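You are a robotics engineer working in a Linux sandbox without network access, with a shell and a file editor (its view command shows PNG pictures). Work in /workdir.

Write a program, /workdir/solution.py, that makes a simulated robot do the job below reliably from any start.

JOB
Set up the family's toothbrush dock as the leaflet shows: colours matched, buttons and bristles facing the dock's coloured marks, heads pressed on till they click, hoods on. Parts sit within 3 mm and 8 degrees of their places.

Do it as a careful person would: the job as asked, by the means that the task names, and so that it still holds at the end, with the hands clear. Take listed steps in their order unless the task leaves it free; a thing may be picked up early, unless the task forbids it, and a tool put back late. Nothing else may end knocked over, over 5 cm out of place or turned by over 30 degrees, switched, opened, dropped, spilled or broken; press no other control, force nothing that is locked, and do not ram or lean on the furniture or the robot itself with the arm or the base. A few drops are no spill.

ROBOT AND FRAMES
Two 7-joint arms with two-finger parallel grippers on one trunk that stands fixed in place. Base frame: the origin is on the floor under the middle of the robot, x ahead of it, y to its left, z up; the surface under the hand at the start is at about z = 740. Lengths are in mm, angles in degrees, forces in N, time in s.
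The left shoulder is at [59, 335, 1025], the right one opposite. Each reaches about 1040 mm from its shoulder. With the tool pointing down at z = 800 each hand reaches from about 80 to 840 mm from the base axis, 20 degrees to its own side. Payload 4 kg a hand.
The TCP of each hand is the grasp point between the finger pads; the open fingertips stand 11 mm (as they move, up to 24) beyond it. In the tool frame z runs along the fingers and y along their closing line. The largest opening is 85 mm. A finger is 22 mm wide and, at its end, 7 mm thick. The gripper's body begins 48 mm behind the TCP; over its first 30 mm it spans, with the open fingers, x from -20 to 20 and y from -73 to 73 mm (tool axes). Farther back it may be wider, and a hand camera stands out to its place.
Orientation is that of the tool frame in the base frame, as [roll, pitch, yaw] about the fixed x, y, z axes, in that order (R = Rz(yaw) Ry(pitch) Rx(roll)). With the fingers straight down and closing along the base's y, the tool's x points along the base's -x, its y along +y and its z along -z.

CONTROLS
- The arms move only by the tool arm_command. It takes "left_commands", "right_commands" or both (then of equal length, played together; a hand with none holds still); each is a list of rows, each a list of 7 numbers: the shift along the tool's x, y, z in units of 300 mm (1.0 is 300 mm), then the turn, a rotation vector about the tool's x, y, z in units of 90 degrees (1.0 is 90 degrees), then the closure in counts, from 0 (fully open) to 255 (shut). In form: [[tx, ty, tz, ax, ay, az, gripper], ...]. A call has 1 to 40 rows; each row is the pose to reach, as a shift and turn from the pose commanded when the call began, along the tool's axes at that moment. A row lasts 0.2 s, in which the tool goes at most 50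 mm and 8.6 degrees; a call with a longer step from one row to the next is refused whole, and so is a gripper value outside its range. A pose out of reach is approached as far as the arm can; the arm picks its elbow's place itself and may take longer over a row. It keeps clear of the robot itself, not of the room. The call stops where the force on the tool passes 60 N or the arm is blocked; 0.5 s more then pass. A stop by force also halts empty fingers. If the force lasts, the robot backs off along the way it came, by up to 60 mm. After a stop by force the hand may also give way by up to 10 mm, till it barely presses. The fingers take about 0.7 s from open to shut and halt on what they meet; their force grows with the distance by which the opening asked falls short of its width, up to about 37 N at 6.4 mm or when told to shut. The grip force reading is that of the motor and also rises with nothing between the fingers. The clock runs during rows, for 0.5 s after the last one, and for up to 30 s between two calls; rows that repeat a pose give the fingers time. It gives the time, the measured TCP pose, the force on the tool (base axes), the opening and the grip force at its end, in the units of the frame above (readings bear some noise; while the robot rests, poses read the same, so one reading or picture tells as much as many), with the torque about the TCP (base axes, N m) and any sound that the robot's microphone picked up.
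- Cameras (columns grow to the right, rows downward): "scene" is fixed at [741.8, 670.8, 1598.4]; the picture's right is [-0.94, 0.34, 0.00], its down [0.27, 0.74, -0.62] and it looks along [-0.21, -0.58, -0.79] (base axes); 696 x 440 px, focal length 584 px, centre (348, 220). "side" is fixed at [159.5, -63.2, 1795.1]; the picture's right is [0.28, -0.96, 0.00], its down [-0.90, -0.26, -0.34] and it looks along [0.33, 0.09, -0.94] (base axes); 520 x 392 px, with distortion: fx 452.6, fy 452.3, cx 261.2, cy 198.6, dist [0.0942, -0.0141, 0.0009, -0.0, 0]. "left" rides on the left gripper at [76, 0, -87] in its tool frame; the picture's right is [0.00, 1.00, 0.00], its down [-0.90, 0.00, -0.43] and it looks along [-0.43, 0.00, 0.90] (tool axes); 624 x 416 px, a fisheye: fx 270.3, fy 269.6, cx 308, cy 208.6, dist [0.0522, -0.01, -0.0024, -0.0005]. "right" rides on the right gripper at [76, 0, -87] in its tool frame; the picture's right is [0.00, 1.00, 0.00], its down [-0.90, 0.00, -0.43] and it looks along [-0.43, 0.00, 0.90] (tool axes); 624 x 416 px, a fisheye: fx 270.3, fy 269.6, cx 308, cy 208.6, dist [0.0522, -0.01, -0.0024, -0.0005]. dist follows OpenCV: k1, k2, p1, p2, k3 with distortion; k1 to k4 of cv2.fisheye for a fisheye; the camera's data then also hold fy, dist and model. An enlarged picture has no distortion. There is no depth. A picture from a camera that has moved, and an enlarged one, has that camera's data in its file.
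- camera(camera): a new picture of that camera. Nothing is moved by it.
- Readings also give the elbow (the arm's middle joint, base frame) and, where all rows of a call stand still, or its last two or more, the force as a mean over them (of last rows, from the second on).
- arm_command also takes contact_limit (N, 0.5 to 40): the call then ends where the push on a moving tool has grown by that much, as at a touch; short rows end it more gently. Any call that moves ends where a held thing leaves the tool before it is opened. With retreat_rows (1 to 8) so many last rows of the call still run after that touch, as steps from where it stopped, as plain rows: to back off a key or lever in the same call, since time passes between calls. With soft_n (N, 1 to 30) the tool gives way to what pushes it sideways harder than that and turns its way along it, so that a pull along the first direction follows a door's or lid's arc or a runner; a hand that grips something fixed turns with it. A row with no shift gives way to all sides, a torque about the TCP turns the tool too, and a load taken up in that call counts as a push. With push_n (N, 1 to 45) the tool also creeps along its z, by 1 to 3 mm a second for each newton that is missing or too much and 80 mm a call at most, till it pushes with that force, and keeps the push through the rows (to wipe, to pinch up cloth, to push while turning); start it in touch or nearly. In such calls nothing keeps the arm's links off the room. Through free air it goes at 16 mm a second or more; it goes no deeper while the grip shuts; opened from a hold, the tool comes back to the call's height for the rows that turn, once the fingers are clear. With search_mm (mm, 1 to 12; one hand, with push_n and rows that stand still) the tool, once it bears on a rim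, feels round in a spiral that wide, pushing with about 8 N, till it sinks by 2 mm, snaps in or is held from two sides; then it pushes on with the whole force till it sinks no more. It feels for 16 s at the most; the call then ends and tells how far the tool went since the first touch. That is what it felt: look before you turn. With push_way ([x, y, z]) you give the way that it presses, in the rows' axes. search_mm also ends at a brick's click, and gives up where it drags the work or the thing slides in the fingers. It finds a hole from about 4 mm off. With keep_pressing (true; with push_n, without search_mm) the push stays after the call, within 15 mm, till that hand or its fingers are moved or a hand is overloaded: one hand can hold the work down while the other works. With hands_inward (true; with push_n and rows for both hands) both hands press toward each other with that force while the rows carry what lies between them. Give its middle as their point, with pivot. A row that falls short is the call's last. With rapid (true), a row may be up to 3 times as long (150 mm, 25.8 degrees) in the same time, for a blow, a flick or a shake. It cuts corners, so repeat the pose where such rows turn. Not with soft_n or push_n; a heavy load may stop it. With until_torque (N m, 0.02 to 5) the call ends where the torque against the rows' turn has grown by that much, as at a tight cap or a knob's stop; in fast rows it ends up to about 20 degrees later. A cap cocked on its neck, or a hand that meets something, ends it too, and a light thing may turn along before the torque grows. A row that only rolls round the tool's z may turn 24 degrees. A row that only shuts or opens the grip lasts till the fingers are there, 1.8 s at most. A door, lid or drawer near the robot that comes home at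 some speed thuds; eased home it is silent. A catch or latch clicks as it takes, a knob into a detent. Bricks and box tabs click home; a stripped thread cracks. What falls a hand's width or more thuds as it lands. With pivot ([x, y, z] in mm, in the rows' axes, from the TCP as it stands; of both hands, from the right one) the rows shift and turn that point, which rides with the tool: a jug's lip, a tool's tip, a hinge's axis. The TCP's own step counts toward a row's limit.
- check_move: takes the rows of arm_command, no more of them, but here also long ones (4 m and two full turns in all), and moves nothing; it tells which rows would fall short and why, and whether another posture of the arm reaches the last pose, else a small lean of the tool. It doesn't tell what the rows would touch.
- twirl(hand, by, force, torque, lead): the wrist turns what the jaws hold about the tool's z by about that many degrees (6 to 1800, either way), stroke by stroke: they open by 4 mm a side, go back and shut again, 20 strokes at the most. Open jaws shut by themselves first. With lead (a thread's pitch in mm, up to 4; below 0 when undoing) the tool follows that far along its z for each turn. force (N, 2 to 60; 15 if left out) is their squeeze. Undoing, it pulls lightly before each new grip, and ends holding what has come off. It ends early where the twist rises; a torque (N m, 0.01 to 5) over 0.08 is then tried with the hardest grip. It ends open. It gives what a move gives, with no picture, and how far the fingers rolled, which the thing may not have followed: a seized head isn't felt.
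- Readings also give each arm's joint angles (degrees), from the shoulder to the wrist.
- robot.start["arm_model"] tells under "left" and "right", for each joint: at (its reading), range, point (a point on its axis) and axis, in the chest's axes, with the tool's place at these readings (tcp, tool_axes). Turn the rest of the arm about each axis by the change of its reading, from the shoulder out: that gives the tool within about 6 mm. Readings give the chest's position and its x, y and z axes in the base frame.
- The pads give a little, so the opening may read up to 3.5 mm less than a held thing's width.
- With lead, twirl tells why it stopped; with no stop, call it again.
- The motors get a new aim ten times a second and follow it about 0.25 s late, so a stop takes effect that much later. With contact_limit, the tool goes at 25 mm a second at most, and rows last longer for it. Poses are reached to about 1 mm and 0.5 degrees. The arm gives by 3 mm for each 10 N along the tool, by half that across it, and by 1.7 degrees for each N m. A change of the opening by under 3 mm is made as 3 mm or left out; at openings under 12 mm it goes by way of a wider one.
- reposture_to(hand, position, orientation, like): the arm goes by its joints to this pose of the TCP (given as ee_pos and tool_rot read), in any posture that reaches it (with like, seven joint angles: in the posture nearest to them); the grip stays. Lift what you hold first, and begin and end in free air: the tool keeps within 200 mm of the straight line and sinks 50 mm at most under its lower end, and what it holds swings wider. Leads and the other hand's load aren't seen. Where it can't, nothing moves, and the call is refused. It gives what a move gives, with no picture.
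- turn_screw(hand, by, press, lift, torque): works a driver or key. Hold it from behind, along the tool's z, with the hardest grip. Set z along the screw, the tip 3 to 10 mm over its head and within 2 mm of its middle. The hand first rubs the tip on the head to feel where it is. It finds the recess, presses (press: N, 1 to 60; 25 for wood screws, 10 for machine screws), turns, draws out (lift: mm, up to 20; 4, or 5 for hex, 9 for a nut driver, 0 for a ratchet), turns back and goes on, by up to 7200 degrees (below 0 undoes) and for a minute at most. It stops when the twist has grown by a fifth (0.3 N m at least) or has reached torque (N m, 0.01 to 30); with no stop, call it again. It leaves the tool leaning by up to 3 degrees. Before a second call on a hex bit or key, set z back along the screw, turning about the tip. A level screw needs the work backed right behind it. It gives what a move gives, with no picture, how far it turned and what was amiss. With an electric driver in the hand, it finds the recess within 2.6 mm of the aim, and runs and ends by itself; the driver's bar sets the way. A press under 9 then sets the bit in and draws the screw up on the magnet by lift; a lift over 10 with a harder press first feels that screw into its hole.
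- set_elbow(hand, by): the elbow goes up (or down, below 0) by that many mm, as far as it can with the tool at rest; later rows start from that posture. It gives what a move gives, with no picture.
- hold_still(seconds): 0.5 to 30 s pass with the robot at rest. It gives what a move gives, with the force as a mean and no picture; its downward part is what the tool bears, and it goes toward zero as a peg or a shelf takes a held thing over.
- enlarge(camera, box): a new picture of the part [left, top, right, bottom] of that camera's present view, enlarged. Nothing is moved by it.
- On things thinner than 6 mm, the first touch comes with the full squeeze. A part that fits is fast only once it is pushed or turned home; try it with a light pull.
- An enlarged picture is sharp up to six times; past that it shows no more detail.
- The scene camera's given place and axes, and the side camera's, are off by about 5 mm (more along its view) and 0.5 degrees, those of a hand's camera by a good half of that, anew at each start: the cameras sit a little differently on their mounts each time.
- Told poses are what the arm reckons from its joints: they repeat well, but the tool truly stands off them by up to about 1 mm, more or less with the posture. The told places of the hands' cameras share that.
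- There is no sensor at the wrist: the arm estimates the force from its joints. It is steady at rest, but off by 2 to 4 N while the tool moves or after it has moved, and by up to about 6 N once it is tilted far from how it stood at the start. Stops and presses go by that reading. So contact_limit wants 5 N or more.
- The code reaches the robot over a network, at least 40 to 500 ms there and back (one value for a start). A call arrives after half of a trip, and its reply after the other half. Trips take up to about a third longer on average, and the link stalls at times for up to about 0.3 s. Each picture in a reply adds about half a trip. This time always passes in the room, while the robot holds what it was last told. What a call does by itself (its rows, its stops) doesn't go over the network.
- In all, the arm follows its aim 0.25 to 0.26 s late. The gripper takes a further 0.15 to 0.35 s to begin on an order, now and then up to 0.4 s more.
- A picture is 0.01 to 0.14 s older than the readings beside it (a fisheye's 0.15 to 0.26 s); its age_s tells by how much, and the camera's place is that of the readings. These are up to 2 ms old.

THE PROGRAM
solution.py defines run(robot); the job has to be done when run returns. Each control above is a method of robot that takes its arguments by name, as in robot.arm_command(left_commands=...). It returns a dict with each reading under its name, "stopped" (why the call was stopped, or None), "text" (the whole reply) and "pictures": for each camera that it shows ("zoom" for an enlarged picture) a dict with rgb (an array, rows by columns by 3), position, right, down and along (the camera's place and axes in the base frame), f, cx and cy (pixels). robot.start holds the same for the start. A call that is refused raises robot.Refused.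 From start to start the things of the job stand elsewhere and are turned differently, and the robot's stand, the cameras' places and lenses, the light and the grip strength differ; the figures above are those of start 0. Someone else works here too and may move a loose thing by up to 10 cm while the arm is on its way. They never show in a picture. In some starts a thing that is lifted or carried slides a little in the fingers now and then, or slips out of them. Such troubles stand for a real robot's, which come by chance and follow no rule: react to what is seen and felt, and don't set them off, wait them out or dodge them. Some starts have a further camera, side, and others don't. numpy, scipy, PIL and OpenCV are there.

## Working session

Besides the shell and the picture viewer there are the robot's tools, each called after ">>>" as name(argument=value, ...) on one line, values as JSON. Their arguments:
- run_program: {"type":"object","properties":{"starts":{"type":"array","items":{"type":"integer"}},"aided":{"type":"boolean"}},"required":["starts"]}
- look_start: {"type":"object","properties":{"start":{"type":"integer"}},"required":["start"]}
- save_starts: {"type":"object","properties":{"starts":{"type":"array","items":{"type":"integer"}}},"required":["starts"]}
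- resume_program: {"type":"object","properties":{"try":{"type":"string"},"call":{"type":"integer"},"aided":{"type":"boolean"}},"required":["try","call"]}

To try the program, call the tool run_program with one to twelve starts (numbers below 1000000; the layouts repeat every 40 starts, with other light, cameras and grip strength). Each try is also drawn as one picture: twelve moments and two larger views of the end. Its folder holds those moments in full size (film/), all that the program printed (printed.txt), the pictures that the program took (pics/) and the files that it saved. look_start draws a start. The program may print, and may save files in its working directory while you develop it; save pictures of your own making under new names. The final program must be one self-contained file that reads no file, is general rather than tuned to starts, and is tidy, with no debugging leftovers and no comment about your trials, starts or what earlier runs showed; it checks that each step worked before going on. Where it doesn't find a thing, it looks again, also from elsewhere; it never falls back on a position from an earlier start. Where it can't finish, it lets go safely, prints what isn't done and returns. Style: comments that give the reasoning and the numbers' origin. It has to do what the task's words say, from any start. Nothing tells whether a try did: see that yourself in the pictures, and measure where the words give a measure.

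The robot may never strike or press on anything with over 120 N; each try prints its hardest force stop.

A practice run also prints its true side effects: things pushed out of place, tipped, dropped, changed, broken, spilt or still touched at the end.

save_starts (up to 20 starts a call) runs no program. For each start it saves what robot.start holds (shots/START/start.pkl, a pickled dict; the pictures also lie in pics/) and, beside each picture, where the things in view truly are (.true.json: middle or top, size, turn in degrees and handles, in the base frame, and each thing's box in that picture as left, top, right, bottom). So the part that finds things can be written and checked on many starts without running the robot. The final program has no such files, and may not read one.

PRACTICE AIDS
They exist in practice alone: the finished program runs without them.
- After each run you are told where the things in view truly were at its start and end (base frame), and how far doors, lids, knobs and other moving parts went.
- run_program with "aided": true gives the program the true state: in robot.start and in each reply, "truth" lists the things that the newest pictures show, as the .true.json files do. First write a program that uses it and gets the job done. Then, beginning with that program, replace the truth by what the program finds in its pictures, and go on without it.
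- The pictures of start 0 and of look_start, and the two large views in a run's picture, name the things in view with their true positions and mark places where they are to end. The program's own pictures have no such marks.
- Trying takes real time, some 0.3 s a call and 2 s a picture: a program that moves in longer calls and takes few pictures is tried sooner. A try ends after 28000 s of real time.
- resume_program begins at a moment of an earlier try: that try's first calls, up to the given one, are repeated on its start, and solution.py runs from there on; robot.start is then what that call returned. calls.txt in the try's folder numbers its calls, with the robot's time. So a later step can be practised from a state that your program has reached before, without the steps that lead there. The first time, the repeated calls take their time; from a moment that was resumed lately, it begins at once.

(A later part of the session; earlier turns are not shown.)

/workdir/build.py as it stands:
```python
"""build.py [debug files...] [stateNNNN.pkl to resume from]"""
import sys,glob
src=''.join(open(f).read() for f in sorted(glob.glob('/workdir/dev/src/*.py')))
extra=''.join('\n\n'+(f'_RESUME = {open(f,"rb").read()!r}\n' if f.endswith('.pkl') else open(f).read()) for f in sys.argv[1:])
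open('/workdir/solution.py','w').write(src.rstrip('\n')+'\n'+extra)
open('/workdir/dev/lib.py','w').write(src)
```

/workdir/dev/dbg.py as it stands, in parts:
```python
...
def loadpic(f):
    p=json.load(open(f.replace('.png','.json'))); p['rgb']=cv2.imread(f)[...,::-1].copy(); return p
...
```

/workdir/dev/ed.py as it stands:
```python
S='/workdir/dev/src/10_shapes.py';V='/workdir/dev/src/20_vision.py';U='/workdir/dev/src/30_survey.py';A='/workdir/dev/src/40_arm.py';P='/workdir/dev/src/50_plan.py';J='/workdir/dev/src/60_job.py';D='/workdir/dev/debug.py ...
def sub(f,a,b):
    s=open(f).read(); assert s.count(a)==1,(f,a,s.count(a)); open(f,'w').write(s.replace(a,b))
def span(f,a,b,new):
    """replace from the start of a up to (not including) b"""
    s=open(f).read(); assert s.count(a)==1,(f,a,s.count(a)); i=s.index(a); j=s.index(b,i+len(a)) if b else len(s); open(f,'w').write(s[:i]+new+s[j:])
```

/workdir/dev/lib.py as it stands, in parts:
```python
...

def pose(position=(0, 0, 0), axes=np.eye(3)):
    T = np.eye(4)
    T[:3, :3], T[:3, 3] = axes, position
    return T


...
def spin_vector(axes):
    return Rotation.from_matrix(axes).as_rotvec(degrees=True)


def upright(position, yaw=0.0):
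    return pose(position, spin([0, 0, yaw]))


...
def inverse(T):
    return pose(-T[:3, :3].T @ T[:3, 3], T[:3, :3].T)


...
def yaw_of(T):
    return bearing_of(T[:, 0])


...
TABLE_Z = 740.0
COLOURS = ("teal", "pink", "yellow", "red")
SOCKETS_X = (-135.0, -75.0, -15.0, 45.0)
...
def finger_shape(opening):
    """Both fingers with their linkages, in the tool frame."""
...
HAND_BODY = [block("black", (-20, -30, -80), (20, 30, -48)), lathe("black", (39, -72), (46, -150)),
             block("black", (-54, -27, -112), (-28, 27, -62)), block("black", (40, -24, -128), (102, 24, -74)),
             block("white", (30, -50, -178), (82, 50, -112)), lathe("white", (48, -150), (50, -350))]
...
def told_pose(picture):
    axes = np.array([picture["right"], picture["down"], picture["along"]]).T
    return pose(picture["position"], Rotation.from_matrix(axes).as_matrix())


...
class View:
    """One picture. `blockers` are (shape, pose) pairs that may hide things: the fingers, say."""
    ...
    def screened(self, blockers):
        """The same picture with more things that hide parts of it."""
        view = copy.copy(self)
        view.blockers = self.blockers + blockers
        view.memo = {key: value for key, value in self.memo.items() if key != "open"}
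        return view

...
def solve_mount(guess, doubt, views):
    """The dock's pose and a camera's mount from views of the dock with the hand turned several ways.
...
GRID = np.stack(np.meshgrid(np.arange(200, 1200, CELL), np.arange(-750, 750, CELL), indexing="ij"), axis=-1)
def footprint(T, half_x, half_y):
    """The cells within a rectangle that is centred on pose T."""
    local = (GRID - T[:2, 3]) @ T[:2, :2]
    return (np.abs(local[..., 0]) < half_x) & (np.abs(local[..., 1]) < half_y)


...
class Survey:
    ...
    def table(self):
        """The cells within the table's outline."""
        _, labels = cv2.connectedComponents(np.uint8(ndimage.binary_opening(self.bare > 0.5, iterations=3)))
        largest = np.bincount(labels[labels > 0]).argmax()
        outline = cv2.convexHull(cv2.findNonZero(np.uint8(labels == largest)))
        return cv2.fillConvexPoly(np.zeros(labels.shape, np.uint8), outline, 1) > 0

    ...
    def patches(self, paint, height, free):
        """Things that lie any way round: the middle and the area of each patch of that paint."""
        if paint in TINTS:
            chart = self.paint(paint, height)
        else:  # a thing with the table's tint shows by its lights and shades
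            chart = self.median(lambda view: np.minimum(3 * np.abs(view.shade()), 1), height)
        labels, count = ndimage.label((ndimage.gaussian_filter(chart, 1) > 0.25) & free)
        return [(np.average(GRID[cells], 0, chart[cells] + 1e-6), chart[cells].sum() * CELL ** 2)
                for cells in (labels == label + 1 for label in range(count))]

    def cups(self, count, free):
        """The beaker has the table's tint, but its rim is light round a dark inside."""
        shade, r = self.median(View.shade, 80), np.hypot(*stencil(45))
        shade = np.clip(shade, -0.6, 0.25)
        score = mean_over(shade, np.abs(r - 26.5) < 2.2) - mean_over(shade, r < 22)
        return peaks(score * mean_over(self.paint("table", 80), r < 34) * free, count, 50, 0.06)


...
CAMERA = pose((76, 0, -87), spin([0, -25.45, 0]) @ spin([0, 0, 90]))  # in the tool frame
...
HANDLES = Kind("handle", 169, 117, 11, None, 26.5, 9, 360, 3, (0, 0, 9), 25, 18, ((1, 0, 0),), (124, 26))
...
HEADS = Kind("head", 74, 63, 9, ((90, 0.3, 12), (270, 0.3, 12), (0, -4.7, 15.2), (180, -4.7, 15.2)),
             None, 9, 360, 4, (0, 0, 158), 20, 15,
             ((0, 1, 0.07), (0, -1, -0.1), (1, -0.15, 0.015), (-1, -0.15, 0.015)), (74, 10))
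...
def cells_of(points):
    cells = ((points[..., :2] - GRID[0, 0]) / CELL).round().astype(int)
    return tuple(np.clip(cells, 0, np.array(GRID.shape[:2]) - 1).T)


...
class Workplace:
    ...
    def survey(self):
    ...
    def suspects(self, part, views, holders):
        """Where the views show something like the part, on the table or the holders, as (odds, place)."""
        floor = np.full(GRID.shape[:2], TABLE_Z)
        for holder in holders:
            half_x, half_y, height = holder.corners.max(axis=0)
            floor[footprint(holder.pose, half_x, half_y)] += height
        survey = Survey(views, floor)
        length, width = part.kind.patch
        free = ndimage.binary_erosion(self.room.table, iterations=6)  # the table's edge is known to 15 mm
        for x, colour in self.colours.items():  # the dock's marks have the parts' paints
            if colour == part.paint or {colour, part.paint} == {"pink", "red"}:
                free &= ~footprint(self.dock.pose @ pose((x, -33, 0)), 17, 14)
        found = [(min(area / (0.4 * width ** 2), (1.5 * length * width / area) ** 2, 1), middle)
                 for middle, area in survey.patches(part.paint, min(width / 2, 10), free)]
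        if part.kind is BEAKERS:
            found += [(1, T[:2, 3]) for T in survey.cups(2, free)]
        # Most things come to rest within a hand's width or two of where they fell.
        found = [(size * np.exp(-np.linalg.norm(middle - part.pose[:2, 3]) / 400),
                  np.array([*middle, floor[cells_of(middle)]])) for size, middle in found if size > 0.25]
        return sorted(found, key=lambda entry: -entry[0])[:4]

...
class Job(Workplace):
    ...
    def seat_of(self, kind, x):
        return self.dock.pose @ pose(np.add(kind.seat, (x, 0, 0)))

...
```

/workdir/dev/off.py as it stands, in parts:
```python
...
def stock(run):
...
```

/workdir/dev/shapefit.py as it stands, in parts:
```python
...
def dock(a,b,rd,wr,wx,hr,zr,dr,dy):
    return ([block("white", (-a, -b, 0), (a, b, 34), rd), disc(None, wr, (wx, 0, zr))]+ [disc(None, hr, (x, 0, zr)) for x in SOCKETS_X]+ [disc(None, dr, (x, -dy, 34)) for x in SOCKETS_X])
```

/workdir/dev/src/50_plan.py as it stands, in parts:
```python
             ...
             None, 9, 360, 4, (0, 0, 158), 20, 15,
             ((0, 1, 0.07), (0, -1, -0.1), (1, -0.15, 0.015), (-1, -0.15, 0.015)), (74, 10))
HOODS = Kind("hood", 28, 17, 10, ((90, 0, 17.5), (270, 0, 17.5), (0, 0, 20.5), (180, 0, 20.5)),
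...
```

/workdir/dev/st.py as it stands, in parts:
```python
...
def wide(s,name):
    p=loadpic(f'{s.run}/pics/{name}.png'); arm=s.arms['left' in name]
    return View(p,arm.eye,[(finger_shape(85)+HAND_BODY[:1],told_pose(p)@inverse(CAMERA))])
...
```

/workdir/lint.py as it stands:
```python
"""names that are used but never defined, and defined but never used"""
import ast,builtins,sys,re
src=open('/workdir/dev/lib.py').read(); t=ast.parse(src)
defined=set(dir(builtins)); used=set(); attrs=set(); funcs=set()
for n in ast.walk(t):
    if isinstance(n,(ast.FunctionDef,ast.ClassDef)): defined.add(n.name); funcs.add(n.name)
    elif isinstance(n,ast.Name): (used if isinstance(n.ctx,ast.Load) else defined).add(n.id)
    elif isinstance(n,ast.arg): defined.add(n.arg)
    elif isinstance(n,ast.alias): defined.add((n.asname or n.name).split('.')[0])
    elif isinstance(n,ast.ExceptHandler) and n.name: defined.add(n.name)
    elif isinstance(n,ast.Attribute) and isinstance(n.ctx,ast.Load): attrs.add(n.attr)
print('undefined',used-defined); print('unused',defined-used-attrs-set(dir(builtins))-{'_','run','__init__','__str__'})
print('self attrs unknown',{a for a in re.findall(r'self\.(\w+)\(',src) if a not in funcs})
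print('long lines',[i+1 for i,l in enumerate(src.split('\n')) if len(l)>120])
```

View /tmp/m.png

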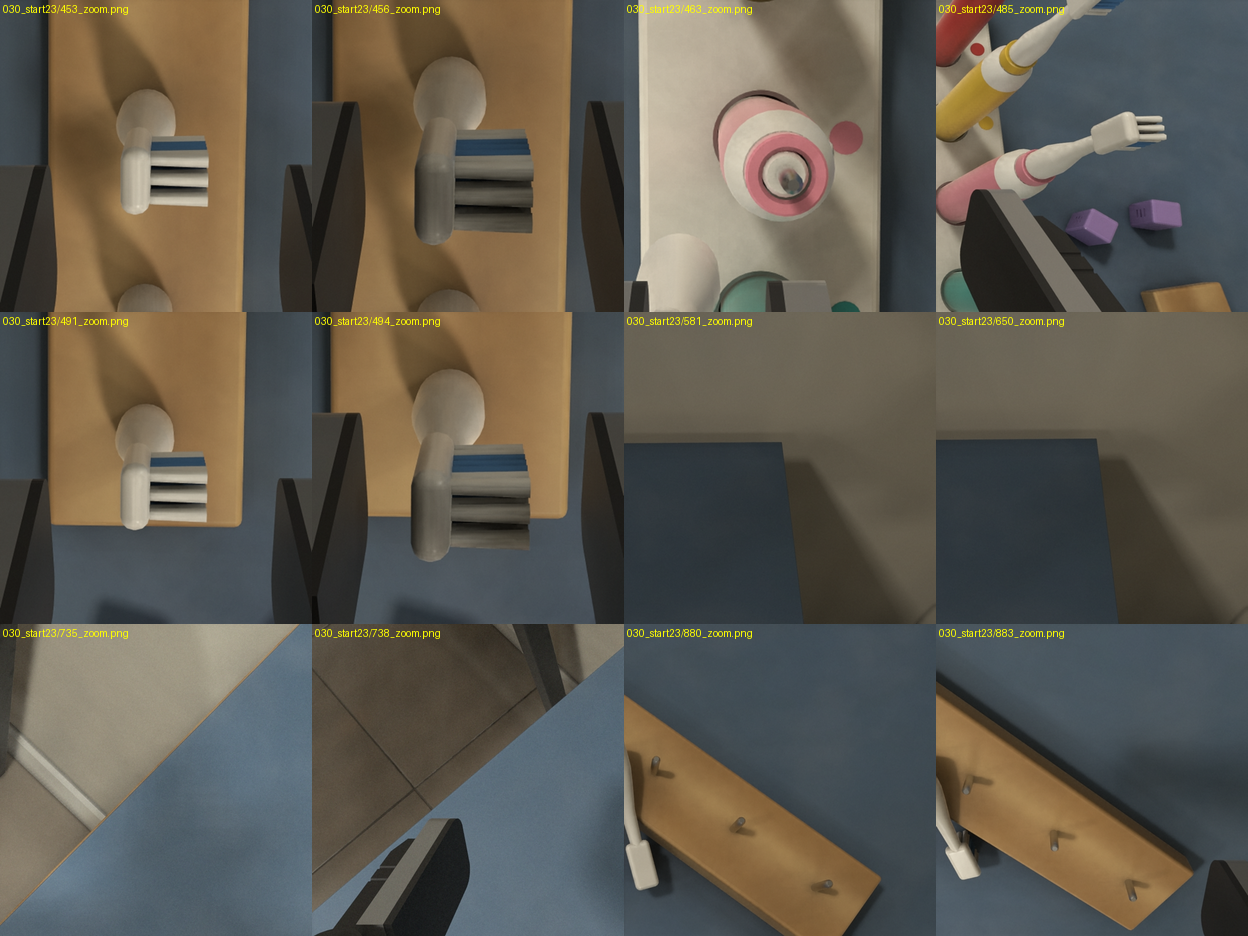

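View /tmp/m2.png

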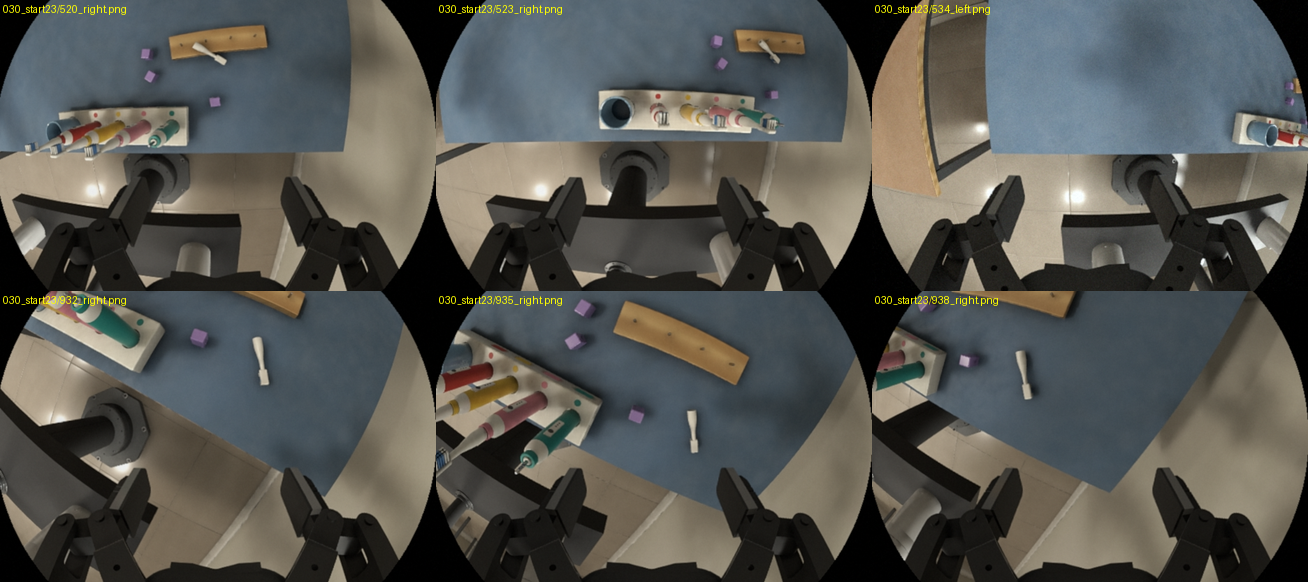

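```bash
cd /workdir && cat >> dev/off.py <<'EOF'
def zoomv(s,name,arm):
    p=loadpic(f'{s.run}/pics/{name}.png')
    return View(p,arm.eye,[(finger_shape(85)+HAND_BODY[:1],told_pose(p)@inverse(CAMERA))])
def calib(s):
    zs=sorted((f.split('/')[-1][:-4] for f in glob.glob(s.run+'/pics/*_zoom.png')),key=lambda n:int(n.split('_')[0]))[:8]
    return zs
EOF
cat > /tmp/t.py <<'EOF'
import sys; sys.path.insert(0,'/workdir/dev')
from off import *
s=stock('030_start23')
zs=calib(s)
for n in zs: print(n, loadpic(f'{s.run}/pics/{n}.png')['position'], end='; ')
for arm,ns,d in ((s.arms[0],zs[:4],8),(s.arms[1],zs[4:7],1)):
    f=solve_mount(s.dock.pose,d,[zoomv(s,n,arm) for n in ns])
    s.dock.pose, arm.eye.mount = upright((*f[0][:2, 3], TABLE_Z), yaw_of(f[0])), f[1]
    print(arm.side,f[1][:3,3],spin_vector(f[1][:3,:3]))
for p in s.parts:
    if p.kind in (HANDLES,):
        x=SOCKETS_X[COLOURS.index(p.colour)]; p.pose=s.seat_of(HANDLES,x)
heads=[p for p in s.parts if p.kind is HEADS]
for h in heads: h.lost=True
h=heads[0]; h.pose=upright((600,-340,800))
known=[(o.shape,o.pose) for o in s.room.bodies if not o.lost and o is not s.rack]
for names in (['501_right','504_right','507_right'],['520_right','523_right','526_right','529_right','534_left','537_left','540_left','543_left'],['932_right','935_right','938_right']):
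    views=[wide(s,n).screened(known) for n in names]
    print([(round(float(o),2),p.round().tolist()) for o,p in s.suspects(h,views,[s.rack])])
    floor = np.full(GRID.shape[:2], TABLE_Z); floor[footprint(s.rack.pose,100,23)]+=16
    sv=Survey(views,floor)
    free = ndimage.binary_erosion(s.room.table, iterations=6)
    print('   ',[(m.round().tolist(),round(a)) for m,a in sv.patches('white',5,free) if a>10])
EOF
python3 /tmp/t.py
cat > /tmp/e.py <<'EOF'
import sys; sys.path.insert(0,'/workdir/dev')
from ed import *
sub(U,'''        labels, count = ndimage.label((ndimage.gaussian_filter(chart, 1) > 0.25) & free)
''','''        blurred = ndimage.gaussian_filter(chart, 1)
        if paint == "white":  # wood and table blend to a white line round the rack, two cells wide at most
            free = free & ndimage.binary_dilation(blurred > 0.7, iterations=4)
        labels, count = ndimage.label((blurred > 0.25) & free)
''')
sub(J,'''        free = ndimage.binary_erosion(self.room.table, iterations=6)  # the table's edge is known to 15 mm
''','''        free = np.ones_like(self.room.table)
''')
sub(J,'''            found += [(1, T[:2, 3]) for T in survey.cups(2, free)]
''','''            found += [(1, T[:2, 3]) for T in survey.cups(2, table)]
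''')
sub(J,'''        found = [(min(area / (0.4 * width ** 2), (1.5 * length * width / area) ** 2, 1), middle)
                 for middle, area in survey.patches(part.paint, min(width / 2, 10), free)]
''','''        table = ndimage.binary_erosion(self.room.table, iterations=6)  # its edge is known to 15 mm
        found = [(min(area / (0.4 * width ** 2), (1.5 * length * width / area) ** 2, 1), middle)
                 for middle, area in survey.patches(part.paint, min(width / 2, 10), free) if table[cells_of(middle)]]
''')
EOF
python3 /tmp/e.py && python3 build.py && python3 lint.py && python3 /tmp/t.py | tail -6
```

```text
040_zoom [445.3, -167.7, 1063.9]; 044_zoom [447.1, -119.0, 1064.9]; 047_zoom [446.5, -167.6, 1064.4]; 054_zoom [395.9, -117.4, 1064.2]; 061_zoom [446.0, -167.1, 1064.9]; 064_zoom [447.2, -117.0, 1064.5]; 068_zoom [446.4, -65.7, 1063.5]; 073_zoom [395.9, -117.2, 1063.8]; right [-0.21 -0.57  8.04] [ 0.08 -0.01  0.04]
left [ 0.12 -0.19  2.65] [-0.02 -0.17  0.12]
[(0.91, [639.0, -347.0, 740.0]), (0.39, [547.0, -716.0, 740.0]), (0.21, [630.0, -493.0, 756.0])]
    [([547.0, -716.0], 346), ([600.0, -396.0], 2587), ([639.0, -347.0], 457), ([630.0, -493.0], 13)]
[(0.37, [461.0, -717.0, 740.0]), (0.31, [878.0, -717.0, 740.0]), (0.09, [598.0, 621.0, 740.0]), (0.08, [1088.0, -714.0, 740.0])]
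    [([461.0, -717.0], 137), ([598.0, 621.0], 138), ([610.0, -402.0], 3641), ([879.0, 624.0], 1359), ([878.0, -717.0], 209), ([1088.0, -714.0], 15)]
[(0.98, [606.0, -346.0, 756.0]), (0.85, [648.0, -384.0, 740.0]), (0.79, [653.0, -416.0, 740.0]), (0.76, [656.0, -437.0, 740.0])]
    [([511.0, -486.0], 1109), ([606.0, -346.0], 988), ([608.0, -483.0], 39), ([613.0, -500.0], 27), ([649.0, -496.0], 164), ([648.0, -384.0], 99), ([653.0, -416.0], 44), ([656.0, -437.0], 42), ([659.0, -459.0], 49), ([662.0, -474.0], 20)]
undefined set()
unused set()
self attrs unknown set()
long lines []
[(0.42, [590.0, -366.0, 740.0])]
    [([547.0, -716.0], 346), ([590.0, -366.0], 1653)]
[(0.68, [612.0, -492.0, 756.0]), (0.47, [592.0, -383.0, 740.0])]
    [([461.0, -717.0], 137), ([598.0, 621.0], 138), ([592.0, -383.0], 1526), ([612.0, -492.0], 172), ([879.0, 624.0], 1359), ([878.0, -717.0], 209), ([1088.0, -714.0], 15)]
[(0.65, [511.0, -486.0, 740.0])]
    [([511.0, -486.0], 1109)]
```

```bash
cd /workdir && cat > /tmp/e.py <<'EOF'
import sys; sys.path.insert(0,'/workdir/dev')
from ed import *
sub(P,"(-1, -0.15, 0.015)), (74, 10))","(-1, -0.15, 0.015)), (74, 14))")
EOF
grep -c "(74, 14)" dev/src/50_plan.py || python3 /tmp/e.py; python3 build.py && python3 lint.py && python3 /tmp/t.py | tail -6 | cut -c1-150; grep -n "def suspects" -A 24 dev/src/60_job.py; python3 build.py dev/debug.py
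```

```text
0
undefined set()
unused set()
self attrs unknown set()
long lines []
[(0.79, [590.0, -365.0, 740.0])]
    [([547.0, -716.0], 346), ([590.0, -366.0], 1653)]
[(0.9, [592.0, -382.0, 740.0]), (0.67, [620.0, -496.0, 756.0])]
    [([461.0, -717.0], 137), ([598.0, 621.0], 138), ([592.0, -383.0], 1526), ([612.0, -492.0], 172), ([879.0, 624.0], 1359), ([878.0, -717.0], 209), (
[(0.65, [511.0, -486.0, 740.0])]
    [([511.0, -486.0], 1109)]
306:    def suspects(self, part, views, holders):
307-        """Where the views show something like the part, on the table or the holders, as (odds, place)."""
308-        floor = np.full(GRID.shape[:2], TABLE_Z)
309-        for holder in holders:
310-            half_x, half_y, height = holder.corners.max(axis=0)
311-            floor[footprint(holder.pose, half_x, half_y)] += height
312-        survey = Survey(views, floor)
313-        length, width = part.kind.patch
314-        free = np.ones_like(self.room.table)
315-        for x, colour in self.colours.items():  # the dock's marks have the parts' paints
316-            if colour == part.paint or {colour, part.paint} == {"pink", "red"}:
317-                free &= ~footprint(self.dock.pose @ pose((x, -33, 0)), 17, 14)
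318-        table = ndimage.binary_erosion(self.room.table, iterations=6)  # its edge is known to 15 mm
319-        found = [(min(area / (0.4 * width ** 2), (1.5 * length * width / area) ** 2, 1), middle)
320-                 for middle, area in survey.patches(part.paint, min(width / 2, 10), free) if table[cells_of(middle)]]
321-        if part.kind is BEAKERS:
322-            found += [(1, T[:2, 3]) for T in survey.cups(2, table)]
323-        # Most things come to rest within a hand's width or two of where they fell.
324-        found = [(size * np.exp(-np.linalg.norm(middle - part.pose[:2, 3]) / 400),
325-                  np.array([*middle, floor[cells_of(middle)]])) for size, middle in found if size > 0.25]
326-        return sorted(found, key=lambda entry: -entry[0])[:4]
327-
328-    def identify(self, part, place, views):
329-        """Tries the part at that place in each way that it can rest. Returns whether one fits the views."""
330-        kind, blockers, results = part.kind, self.blockers(upright(place), [part]), []
```

>>> run_program(starts=[63,64,62,40,43,45,48,50], aided=true)

```text
start 63: the program ran to its end; ended at 1088 s after 604 calls; force stops 0; side effects: none; picture: runs/031_start63/film.png
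truly, at the start (base frame, mm): toothbrush dock middle [447.0, -168.0, 757.0], turned 89.0 degrees; rinsing beaker middle [668.0, -15.0, 780.0], turned -168.0 degrees; teal toothbrush handle middle [754.0, 227.0, 825.0], turned -52.0 degrees; teal collar ring middle [601.0, 49.0, 744.0], turned 20.0 degrees; bristle hood middle [598.0, -249.0, 754.0], turned -98.0 degrees; pink toothbrush handle middle [581.0, 295.0, 825.0], turned -154.0 degrees; pink collar ring middle [499.0, 137.0, 744.0], turned -139.0 degrees; bristle hood middle [818.0, -250.0, 754.0], turned 41.0 degrees; yellow toothbrush handle middle [794.0, 153.0, 825.0], turned -2.0 degrees; yellow collar ring middle [684.0, 74.0, 744.0], turned -144.0 degrees; bristle hood middle [549.0, -258.0, 754.0], turned -123.0 degrees; red toothbrush handle middle [433.0, 163.0, 825.0], turned -98.0 degrees; red collar ring middle [469.0, 34.0, 744.0], turned -133.0 degrees; bristle hood middle [492.0, -391.0, 754.0], turned 8.0 degrees; toothbrush head middle [609.0, -324.0, 793.0], turned -82.0 degrees; toothbrush head middle [616.0, -374.0, 793.0], turned -82.0 degrees
truly, at the end (base frame, mm): toothbrush dock middle [447.0, -168.0, 757.0], turned 89.0 degrees; rinsing beaker middle [450.0, -51.0, 802.0], turned -63.0 degrees; teal toothbrush handle middle [443.0, -303.0, 833.0], turned 88.0 degrees; teal collar ring middle [444.0, -302.0, 893.0], turned 110.0 degrees; bristle hood middle [451.0, -183.0, 962.0], turned -91.0 degrees; pink toothbrush handle middle [445.0, -243.0, 833.0], turned 89.0 degrees; pink collar ring middle [446.0, -243.0, 893.0], turned -51.0 degrees; bristle hood middle [453.0, -123.0, 961.0], turned 91.0 degrees; yellow toothbrush handle middle [447.0, -184.0, 833.0], turned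 88.0 degrees; yellow collar ring middle [447.0, -183.0, 893.0], turned 123.0 degrees; bristle hood middle [450.0, -242.0, 961.0], turned -91.0 degrees; red toothbrush handle middle [448.0, -123.0, 833.0], turned 89.0 degrees; red collar ring middle [447.0, -123.0, 893.0], turned -44.0 degrees; bristle hood middle [448.0, -303.0, 961.0], turned 88.0 degrees; toothbrush head middle [446.0, -303.0, 935.0], turned 88.0 degrees; toothbrush head middle [448.0, -243.0, 935.0], turned 88.0 degrees
The dock is set up.

start 64: the program ran to its end; ended at 1075 s after 651 calls; force stops 0; side effects: none; picture: runs/031_start64/film.png
truly, at the start (base frame, mm): toothbrush dock middle [563.0, 146.0, 757.0], turned -113.0 degrees; rinsing beaker middle [581.0, -179.0, 780.0], turned 64.0 degrees; teal toothbrush handle middle [527.0, 479.0, 825.0], turned -31.0 degrees; teal collar ring middle [382.0, 115.0, 744.0], turned 115.0 degrees; bristle hood middle [385.0, 245.0, 754.0], turned -67.0 degrees; pink toothbrush handle middle [474.0, 489.0, 825.0], turned -101.0 degrees; pink collar ring middle [399.0, 304.0, 744.0], turned -121.0 degrees; bristle hood middle [421.0, 77.0, 754.0], turned 7.0 degrees; yellow toothbrush handle middle [568.0, 400.0, 825.0], turned -6.0 degrees; yellow collar ring middle [580.0, 440.0, 744.0], turned 0.0 degrees; bristle hood middle [327.0, 58.0, 754.0], turned 66.0 degrees; red toothbrush handle middle [472.0, 383.0, 825.0], turned -119.0 degrees; red collar ring middle [621.0, 438.0, 744.0], turned 54.0 degrees; bristle hood middle [519.0, -342.0, 754.0], turned 36.0 degrees; toothbrush head middle [493.0, -108.0, 793.0], turned -116.0 degrees; toothbrush head middle [471.0, -153.0, 793.0], turned -116.0 degrees
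truly, at the end (base frame, mm): toothbrush dock middle [563.0, 146.0, 757.0], turned -113.0 degrees; rinsing beaker middle [517.0, 37.0, 802.0], turned -49.0 degrees; teal toothbrush handle middle [615.0, 270.0, 833.0], turned -113.0 degrees; teal collar ring middle [615.0, 270.0, 893.0], turned 2.0 degrees; bristle hood middle [541.0, 106.0, 961.0], turned 68.0 degrees; pink toothbrush handle middle [591.0, 215.0, 833.0], turned -113.0 degrees; pink collar ring middle [591.0, 215.0, 893.0], turned -128.0 degrees; bristle hood middle [586.0, 217.0, 961.0], turned 69.0 degrees; yellow toothbrush handle middle [569.0, 159.0, 833.0], turned -112.0 degrees; yellow collar ring middle [569.0, 159.0, 893.0], turned -82.0 degrees; bristle hood middle [611.0, 271.0, 961.0], turned 67.0 degrees; red toothbrush handle middle [546.0, 104.0, 833.0], turned -113.0 degrees; red collar ring middle [546.0, 104.0, 893.0], turned -58.0 degrees; bristle hood middle [564.0, 161.0, 961.0], turned 67.0 degrees; toothbrush head middle [589.0, 216.0, 935.0], turned -112.0 degrees; toothbrush head middle [612.0, 271.0, 935.0], turned -113.0 degrees
The dock is set up.

start 62: the program ran to its end; ended at 1235 s after 646 calls; force stops 0; side effects: none; picture: runs/031_start62/film.png
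truly, at the start (base frame, mm): toothbrush dock middle [622.0, 122.0, 757.0], turned 174.0 degrees; rinsing beaker middle [464.0, -85.0, 780.0], turned 165.0 degrees; teal toothbrush handle middle [597.0, 338.0, 825.0], turned -51.0 degrees; teal collar ring middle [511.0, 277.0, 744.0], turned 103.0 degrees; bristle hood middle [690.0, -185.0, 754.0], turned 93.0 degrees; pink toothbrush handle middle [663.0, 393.0, 825.0], turned -163.0 degrees; pink collar ring middle [787.0, -21.0, 744.0], turned -120.0 degrees; bristle hood middle [426.0, -213.0, 754.0], turned 172.0 degrees; yellow toothbrush handle middle [791.0, 273.0, 825.0], turned -19.0 degrees; yellow collar ring middle [824.0, 348.0, 744.0], turned 67.0 degrees; bristle hood middle [606.0, 9.0, 754.0], turned -149.0 degrees; red toothbrush handle middle [518.0, 359.0, 825.0], turned -71.0 degrees; red collar ring middle [666.0, 314.0, 744.0], turned 14.0 degrees; bristle hood middle [635.0, -48.0, 754.0], turned -63.0 degrees; toothbrush head middle [548.0, -147.0, 793.0], turned -83.0 degrees; toothbrush head middle [554.0, -196.0, 793.0], turned -83.0 degrees
truly, at the end (base frame, mm): toothbrush dock middle [622.0, 122.0, 757.0], turned 174.0 degrees; rinsing beaker middle [504.0, 135.0, 802.0], turned 68.0 degrees; teal toothbrush handle middle [757.0, 108.0, 833.0], turned 174.0 degrees; teal collar ring middle [757.0, 108.0, 893.0], turned 158.0 degrees; bristle hood middle [637.0, 126.0, 961.0], turned -7.0 degrees; pink toothbrush handle middle [697.0, 114.0, 833.0], turned 174.0 degrees; pink collar ring middle [697.0, 114.0, 893.0], turned -127.0 degrees; bristle hood middle [579.0, 132.0, 961.0], turned 173.0 degrees; yellow toothbrush handle middle [637.0, 121.0, 833.0], turned 173.0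 degrees; yellow collar ring middle [638.0, 120.0, 893.0], turned -14.0 degrees; bristle hood middle [757.0, 113.0, 961.0], turned 175.0 degrees; red toothbrush handle middle [578.0, 127.0, 833.0], turned 173.0 degrees; red collar ring middle [578.0, 127.0, 893.0], turned -114.0 degrees; bristle hood middle [697.0, 118.0, 961.0], turned -6.0 degrees; toothbrush head middle [697.0, 116.0, 935.0], turned 174.0 degrees; toothbrush head middle [637.0, 123.0, 935.0], turned 174.0 degrees
The dock is set up.

start 40: the program ran to its end; ended at 1139 s after 640 calls; force stops 0; side effects: none; picture: runs/031_start40/film.png
truly, at the start (base frame, mm): toothbrush dock middle [569.0, 56.0, 757.0], turned -90.0 degrees; rinsing beaker middle [606.0, -204.0, 780.0], turned -8.0 degrees; teal toothbrush handle middle [608.0, 408.0, 825.0], turned -39.0 degrees; teal collar ring middle [430.0, 80.0, 744.0], turned 89.0 degrees; bristle hood middle [697.0, 112.0, 754.0], turned 159.0 degrees; pink toothbrush handle middle [473.0, 458.0, 825.0], turned -162.0 degrees; pink collar ring middle [431.0, 399.0, 744.0], turned 122.0 degrees; bristle hood middle [376.0, 62.0, 754.0], turned -71.0 degrees; yellow toothbrush handle middle [481.0, 201.0, 825.0], turned -47.0 degrees; yellow collar ring middle [426.0, 188.0, 744.0], turned 1.0 degrees; bristle hood middle [474.0, 23.0, 754.0], turned 162.0 degrees; red toothbrush handle middle [528.0, 354.0, 825.0], turned -134.0 degrees; red collar ring middle [455.0, -33.0, 744.0], turned 20.0 degrees; bristle hood middle [403.0, 120.0, 754.0], turned 55.0 degrees; toothbrush head middle [490.0, -211.0, 793.0], turned -109.0 degrees; toothbrush head middle [474.0, -258.0, 793.0], turned -109.0 degrees
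truly, at the end (base frame, mm): toothbrush dock middle [569.0, 56.0, 757.0], turned -90.0 degrees; rinsing beaker middle [569.0, -62.0, 802.0], turned -99.0 degrees; teal toothbrush handle middle [570.0, 190.0, 833.0], turned -90.0 degrees; teal collar ring middle [570.0, 191.0, 893.0], turned -2.0 degrees; bristle hood middle [565.0, 131.0, 961.0], turned 90.0 degrees; pink toothbrush handle middle [570.0, 130.0, 833.0], turned -90.0 degrees; pink collar ring middle [570.0, 130.0, 893.0], turned 32.0 degrees; bristle hood middle [565.0, 191.0, 961.0], turned -90.0 degrees; yellow toothbrush handle middle [570.0, 71.0, 833.0], turned -89.0 degrees; yellow collar ring middle [570.0, 71.0, 893.0], turned -87.0 degrees; bristle hood middle [566.0, 11.0, 961.0], turned -90.0 degrees; red toothbrush handle middle [570.0, 11.0, 833.0], turned -91.0 degrees; red collar ring middle [570.0, 11.0, 893.0], turned -72.0 degrees; bristle hood middle [565.0, 72.0, 961.0], turned -92.0 degrees; toothbrush head middle [567.0, 130.0, 935.0], turned -90.0 degrees; toothbrush head middle [567.0, 190.0, 935.0], turned -91.0 degrees
The dock is set up.

start 43: the program ran to its end; ended at 1388 s after 730 calls; force stops 0; side effects: none; picture: runs/031_start43/film.png
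truly, at the start (base frame, mm): toothbrush dock middle [643.0, -19.0, 757.0], turned -90.0 degrees; rinsing beaker middle [457.0, -244.0, 780.0], turned 151.0 degrees; teal toothbrush handle middle [736.0, 235.0, 825.0], turned -99.0 degrees; teal collar ring middle [532.0, 11.0, 744.0], turned 104.0 degrees; bristle hood middle [557.0, -158.0, 754.0], turned -77.0 degrees; pink toothbrush handle middle [478.0, 395.0, 825.0], turned -133.0 degrees; pink collar ring middle [791.0, 119.0, 744.0], turned -172.0 degrees; bristle hood middle [765.0, -71.0, 754.0], turned -66.0 degrees; yellow toothbrush handle middle [753.0, 297.0, 825.0], turned -70.0 degrees; yellow collar ring middle [572.0, 318.0, 744.0], turned 96.0 degrees; bristle hood middle [469.0, 113.0, 754.0], turned 159.0 degrees; red toothbrush handle middle [530.0, 227.0, 825.0], turned -105.0 degrees; red collar ring middle [468.0, -20.0, 744.0], turned 121.0 degrees; bristle hood middle [560.0, 74.0, 754.0], turned 15.0 degrees; toothbrush head middle [597.0, -244.0, 793.0], turned -112.0 degrees; toothbrush head middle [578.0, -290.0, 793.0], turned -112.0 degrees
truly, at the end (base frame, mm): toothbrush dock middle [643.0, -19.0, 757.0], turned -90.0 degrees; rinsing beaker middle [643.0, -137.0, 802.0], turned 151.0 degrees; teal toothbrush handle middle [643.0, 116.0, 833.0], turned -89.0 degrees; teal collar ring middle [643.0, 115.0, 893.0], turned 28.0 degrees; bristle hood middle [638.0, -64.0, 962.0], turned -90.0 degrees; pink toothbrush handle middle [643.0, 56.0, 833.0], turned -90.0 degrees; pink collar ring middle [644.0, 56.0, 893.0], turned 109.0 degrees; bristle hood middle [639.0, 115.0, 961.0], turned -89.0 degrees; yellow toothbrush handle middle [643.0, -5.0, 833.0], turned -89.0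 degrees; yellow collar ring middle [643.0, -5.0, 893.0], turned 9.0 degrees; bristle hood middle [639.0, 56.0, 961.0], turned -88.0 degrees; red toothbrush handle middle [643.0, -64.0, 833.0], turned -90.0 degrees; red collar ring middle [643.0, -64.0, 893.0], turned 31.0 degrees; bristle hood middle [639.0, -4.0, 961.0], turned 90.0 degrees; toothbrush head middle [640.0, 116.0, 935.0], turned -89.0 degrees; toothbrush head middle [640.0, -64.0, 936.0], turned -90.0 degrees
Setback: the red handle slipped out of the fingers.
Setback: the pink collar ring isn't where it was.
Setback: the head slipped out of the fingers.
The dock is set up.

start 45: the program ran to its end; ended at 1491 s after 790 calls; force stops 0; side effects: none; picture: runs/031_start45/film.png
truly, at the start (base frame, mm): toothbrush dock middle [668.0, 136.0, 757.0], turned 10.0 degrees; rinsing beaker middle [645.0, 6.0, 780.0], turned 144.0 degrees; teal toothbrush handle middle [663.0, 424.0, 825.0], turned -44.0 degrees; teal collar ring middle [459.0, -65.0, 744.0], turned 118.0 degrees; bristle hood middle [438.0, 214.0, 754.0], turned 70.0 degrees; pink toothbrush handle middle [421.0, 317.0, 825.0], turned -144.0 degrees; pink collar ring middle [752.0, 9.0, 744.0], turned -18.0 degrees; bristle hood middle [510.0, -339.0, 754.0], turned -127.0 degrees; yellow toothbrush handle middle [545.0, 267.0, 825.0], turned -60.0 degrees; yellow collar ring middle [493.0, 237.0, 744.0], turned 177.0 degrees; bristle hood middle [519.0, 13.0, 754.0], turned 150.0 degrees; red toothbrush handle middle [610.0, 272.0, 825.0], turned -80.0 degrees; red collar ring middle [514.0, 362.0, 744.0], turned 88.0 degrees; bristle hood middle [448.0, 86.0, 754.0], turned 6.0 degrees; toothbrush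 head middle [544.0, -115.0, 793.0], turned -57.0 degrees; toothbrush head middle [570.0, -157.0, 793.0], turned -57.0 degrees
truly, at the end (base frame, mm): toothbrush dock middle [668.0, 136.0, 757.0], turned 10.0 degrees; rinsing beaker middle [784.0, 158.0, 802.0], turned 124.0 degrees; teal toothbrush handle middle [535.0, 113.0, 833.0], turned 10.0 degrees; teal collar ring middle [535.0, 114.0, 893.0], turned 127.0 degrees; bristle hood middle [713.0, 139.0, 961.0], turned 9.0 degrees; pink toothbrush handle middle [594.0, 124.0, 833.0], turned 10.0 degrees; pink collar ring middle [594.0, 123.0, 893.0], turned 156.0 degrees; bristle hood middle [536.0, 108.0, 961.0], turned -168.0 degrees; yellow toothbrush handle middle [653.0, 134.0, 833.0], turned 13.0 degrees; yellow collar ring middle [654.0, 134.0, 893.0], turned -142.0 degrees; bristle hood middle [655.0, 129.0, 961.0], turned 10.0 degrees; red toothbrush handle middle [712.0, 144.0, 833.0], turned 10.0 degrees; red collar ring middle [713.0, 144.0, 893.0], turned -37.0 degrees; bristle hood middle [595.0, 119.0, 961.0], turned 10.0 degrees; toothbrush head middle [713.0, 141.0, 935.0], turned 9.0 degrees; toothbrush head middle [654.0, 131.0, 935.0], turned 9.0 degrees
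Setback: the pink collar ring slipped out of the fingers.
Setback: the fingers didn't close well on the pink collar ring.
Setback: the fingers didn't close well on the pink collar ring.
Setback: the pink collar ring slipped out of the fingers.
The dock is set up.

start 48: the program ran to its end; ended at 1369 s after 654 calls; force stops 0; side effects: none; picture: runs/031_start48/film.png
truly, at the start (base frame, mm): toothbrush dock middle [624.0, -47.0, 757.0], turned -91.0 degrees; rinsing beaker middle [538.0, -502.0, 780.0], turned 140.0 degrees; teal toothbrush handle middle [657.0, 277.0, 825.0], turned -63.0 degrees; teal collar ring middle [622.0, 226.0, 744.0], turned -23.0 degrees; bristle hood middle [396.0, -286.0, 754.0], turned -22.0 degrees; pink toothbrush handle middle [334.0, 310.0, 825.0], turned -110.0 degrees; pink collar ring middle [496.0, 58.0, 744.0], turned -43.0 degrees; bristle hood middle [506.0, -53.0, 754.0], turned 108.0 degrees; yellow toothbrush handle middle [632.0, 185.0, 825.0], turned -6.0 degrees; yellow collar ring middle [368.0, 360.0, 744.0], turned 67.0 degrees; bristle hood middle [391.0, -31.0, 754.0], turned 70.0 degrees; red toothbrush handle middle [518.0, 250.0, 825.0], turned -126.0 degrees; red collar ring middle [463.0, -49.0, 744.0], turned 27.0 degrees; bristle hood middle [317.0, -200.0, 754.0], turned -89.0 degrees; toothbrush head middle [467.0, -198.0, 793.0], turned -88.0 degrees; toothbrush head middle [469.0, -248.0, 793.0], turned -88.0 degrees
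truly, at the end (base frame, mm): toothbrush dock middle [624.0, -47.0, 757.0], turned -91.0 degrees; rinsing beaker middle [622.0, -166.0, 802.0], turned 49.0 degrees; teal toothbrush handle middle [627.0, 88.0, 833.0], turned -91.0 degrees; teal collar ring middle [627.0, 88.0, 893.0], turned -115.0 degrees; bristle hood middle [622.0, 89.0, 961.0], turned 88.0 degrees; pink toothbrush handle middle [626.0, 28.0, 833.0], turned -91.0 degrees; pink collar ring middle [626.0, 28.0, 893.0], turned -134.0 degrees; bristle hood middle [621.0, 28.0, 961.0], turned 90.0 degrees; yellow toothbrush handle middle [624.0, -32.0, 833.0], turned -92.0 degrees; yellow collar ring middle [625.0, -32.0, 893.0], turned -100.0 degrees; bristle hood middle [620.0, -33.0, 961.0], turned 88.0 degrees; red toothbrush handle middle [623.0, -93.0, 833.0], turned -92.0 degrees; red collar ring middle [623.0, -92.0, 893.0], turned 26.0 degrees; bristle hood middle [619.0, -93.0, 961.0], turned 89.0 degrees; toothbrush head middle [620.0, -92.0, 935.0], turned -91.0 degrees; toothbrush head middle [624.0, 88.0, 935.0], turned -91.0 degrees
Setback: the teal collar ring isn't where it was.
The dock is set up.

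start 50: the program ran to its end; ended at 702 s after 381 calls; force stops 0; side effects: none; picture: runs/031_start50/film.png
truly, at the start (base frame, mm): toothbrush dock middle [678.0, 204.0, 757.0], turned 38.0 degrees; rinsing beaker middle [716.0, -107.0, 780.0], turned -6.0 degrees; teal toothbrush handle middle [761.0, 434.0, 825.0], turned -70.0 degrees; teal collar ring middle [658.0, -49.0, 744.0], turned 144.0 degrees; bristle hood middle [586.0, -56.0, 754.0], turned 51.0 degrees; pink toothbrush handle middle [590.0, 511.0, 825.0], turned -110.0 degrees; pink collar ring middle [709.0, 20.0, 744.0], turned 155.0 degrees; bristle hood middle [598.0, -95.0, 754.0], turned 81.0 degrees; yellow toothbrush handle middle [694.0, 376.0, 825.0], turned -12.0 degrees; yellow collar ring middle [448.0, 499.0, 744.0], turned 71.0 degrees; bristle hood middle [545.0, 24.0, 754.0], turned 165.0 degrees; red toothbrush handle middle [433.0, 290.0, 825.0], turned -109.0 degrees; red collar ring middle [468.0, 341.0, 744.0], turned -73.0 degrees; bristle hood middle [516.0, -324.0, 754.0], turned -59.0 degrees; toothbrush head middle [453.0, -51.0, 793.0], turned -73.0 degrees; toothbrush head middle [468.0, -98.0, 793.0], turned -73.0 degrees
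truly, at the end (base frame, mm): toothbrush dock middle [678.0, 204.0, 757.0], turned 38.0 degrees; rinsing beaker middle [772.0, 276.0, 802.0], turned 76.0 degrees; teal toothbrush handle middle [571.0, 121.0, 834.0], turned 38.0 degrees; teal collar ring middle [571.0, 121.0, 893.0], turned 46.0 degrees; bristle hood middle [586.0, -56.0, 754.0], turned 51.0 degrees; pink toothbrush handle middle [618.0, 158.0, 834.0], turned 38.0 degrees; pink collar ring middle [715.0, 15.0, 744.0], turned 159.0 degrees; bristle hood middle [598.0, -95.0, 754.0], turned 81.0 degrees; yellow toothbrush handle middle [666.0, 195.0, 834.0], turned 37.0 degrees; yellow collar ring middle [665.0, 195.0, 893.0], turned 109.0 degrees; bristle hood middle [545.0, 24.0, 754.0], turned 165.0 degrees; red toothbrush handle middle [714.0, 231.0, 834.0], turned 37.0 degrees; red collar ring middle [714.0, 231.0, 893.0], turned 10.0 degrees; bristle hood middle [516.0, -324.0, 754.0], turned -59.0 degrees; toothbrush head middle [453.0, -51.0, 793.0], turned -73.0 degrees; toothbrush head middle [468.0, -98.0, 793.0], turned -73.0 degrees
Setback: the fingers didn't close well on the yellow collar ring.
Setback: the fingers didn't close well on the pink collar ring.
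Setback: the teal collar ring slipped out of the fingers.
Setback: the fingers didn't close well on the pink collar ring.
Setback: the fingers didn't close well on the pink collar ring.
Setback: the fingers didn't close well on the pink collar ring.
Setback: the fingers didn't close well on the pink collar ring.
Setback: the fingers didn't close well on the pink collar ring.
Not done: pink's collar ring, red's head, yellow's head, pink's head, teal's head, red's hood, yellow's hood, pink's hood, teal's hood.
```

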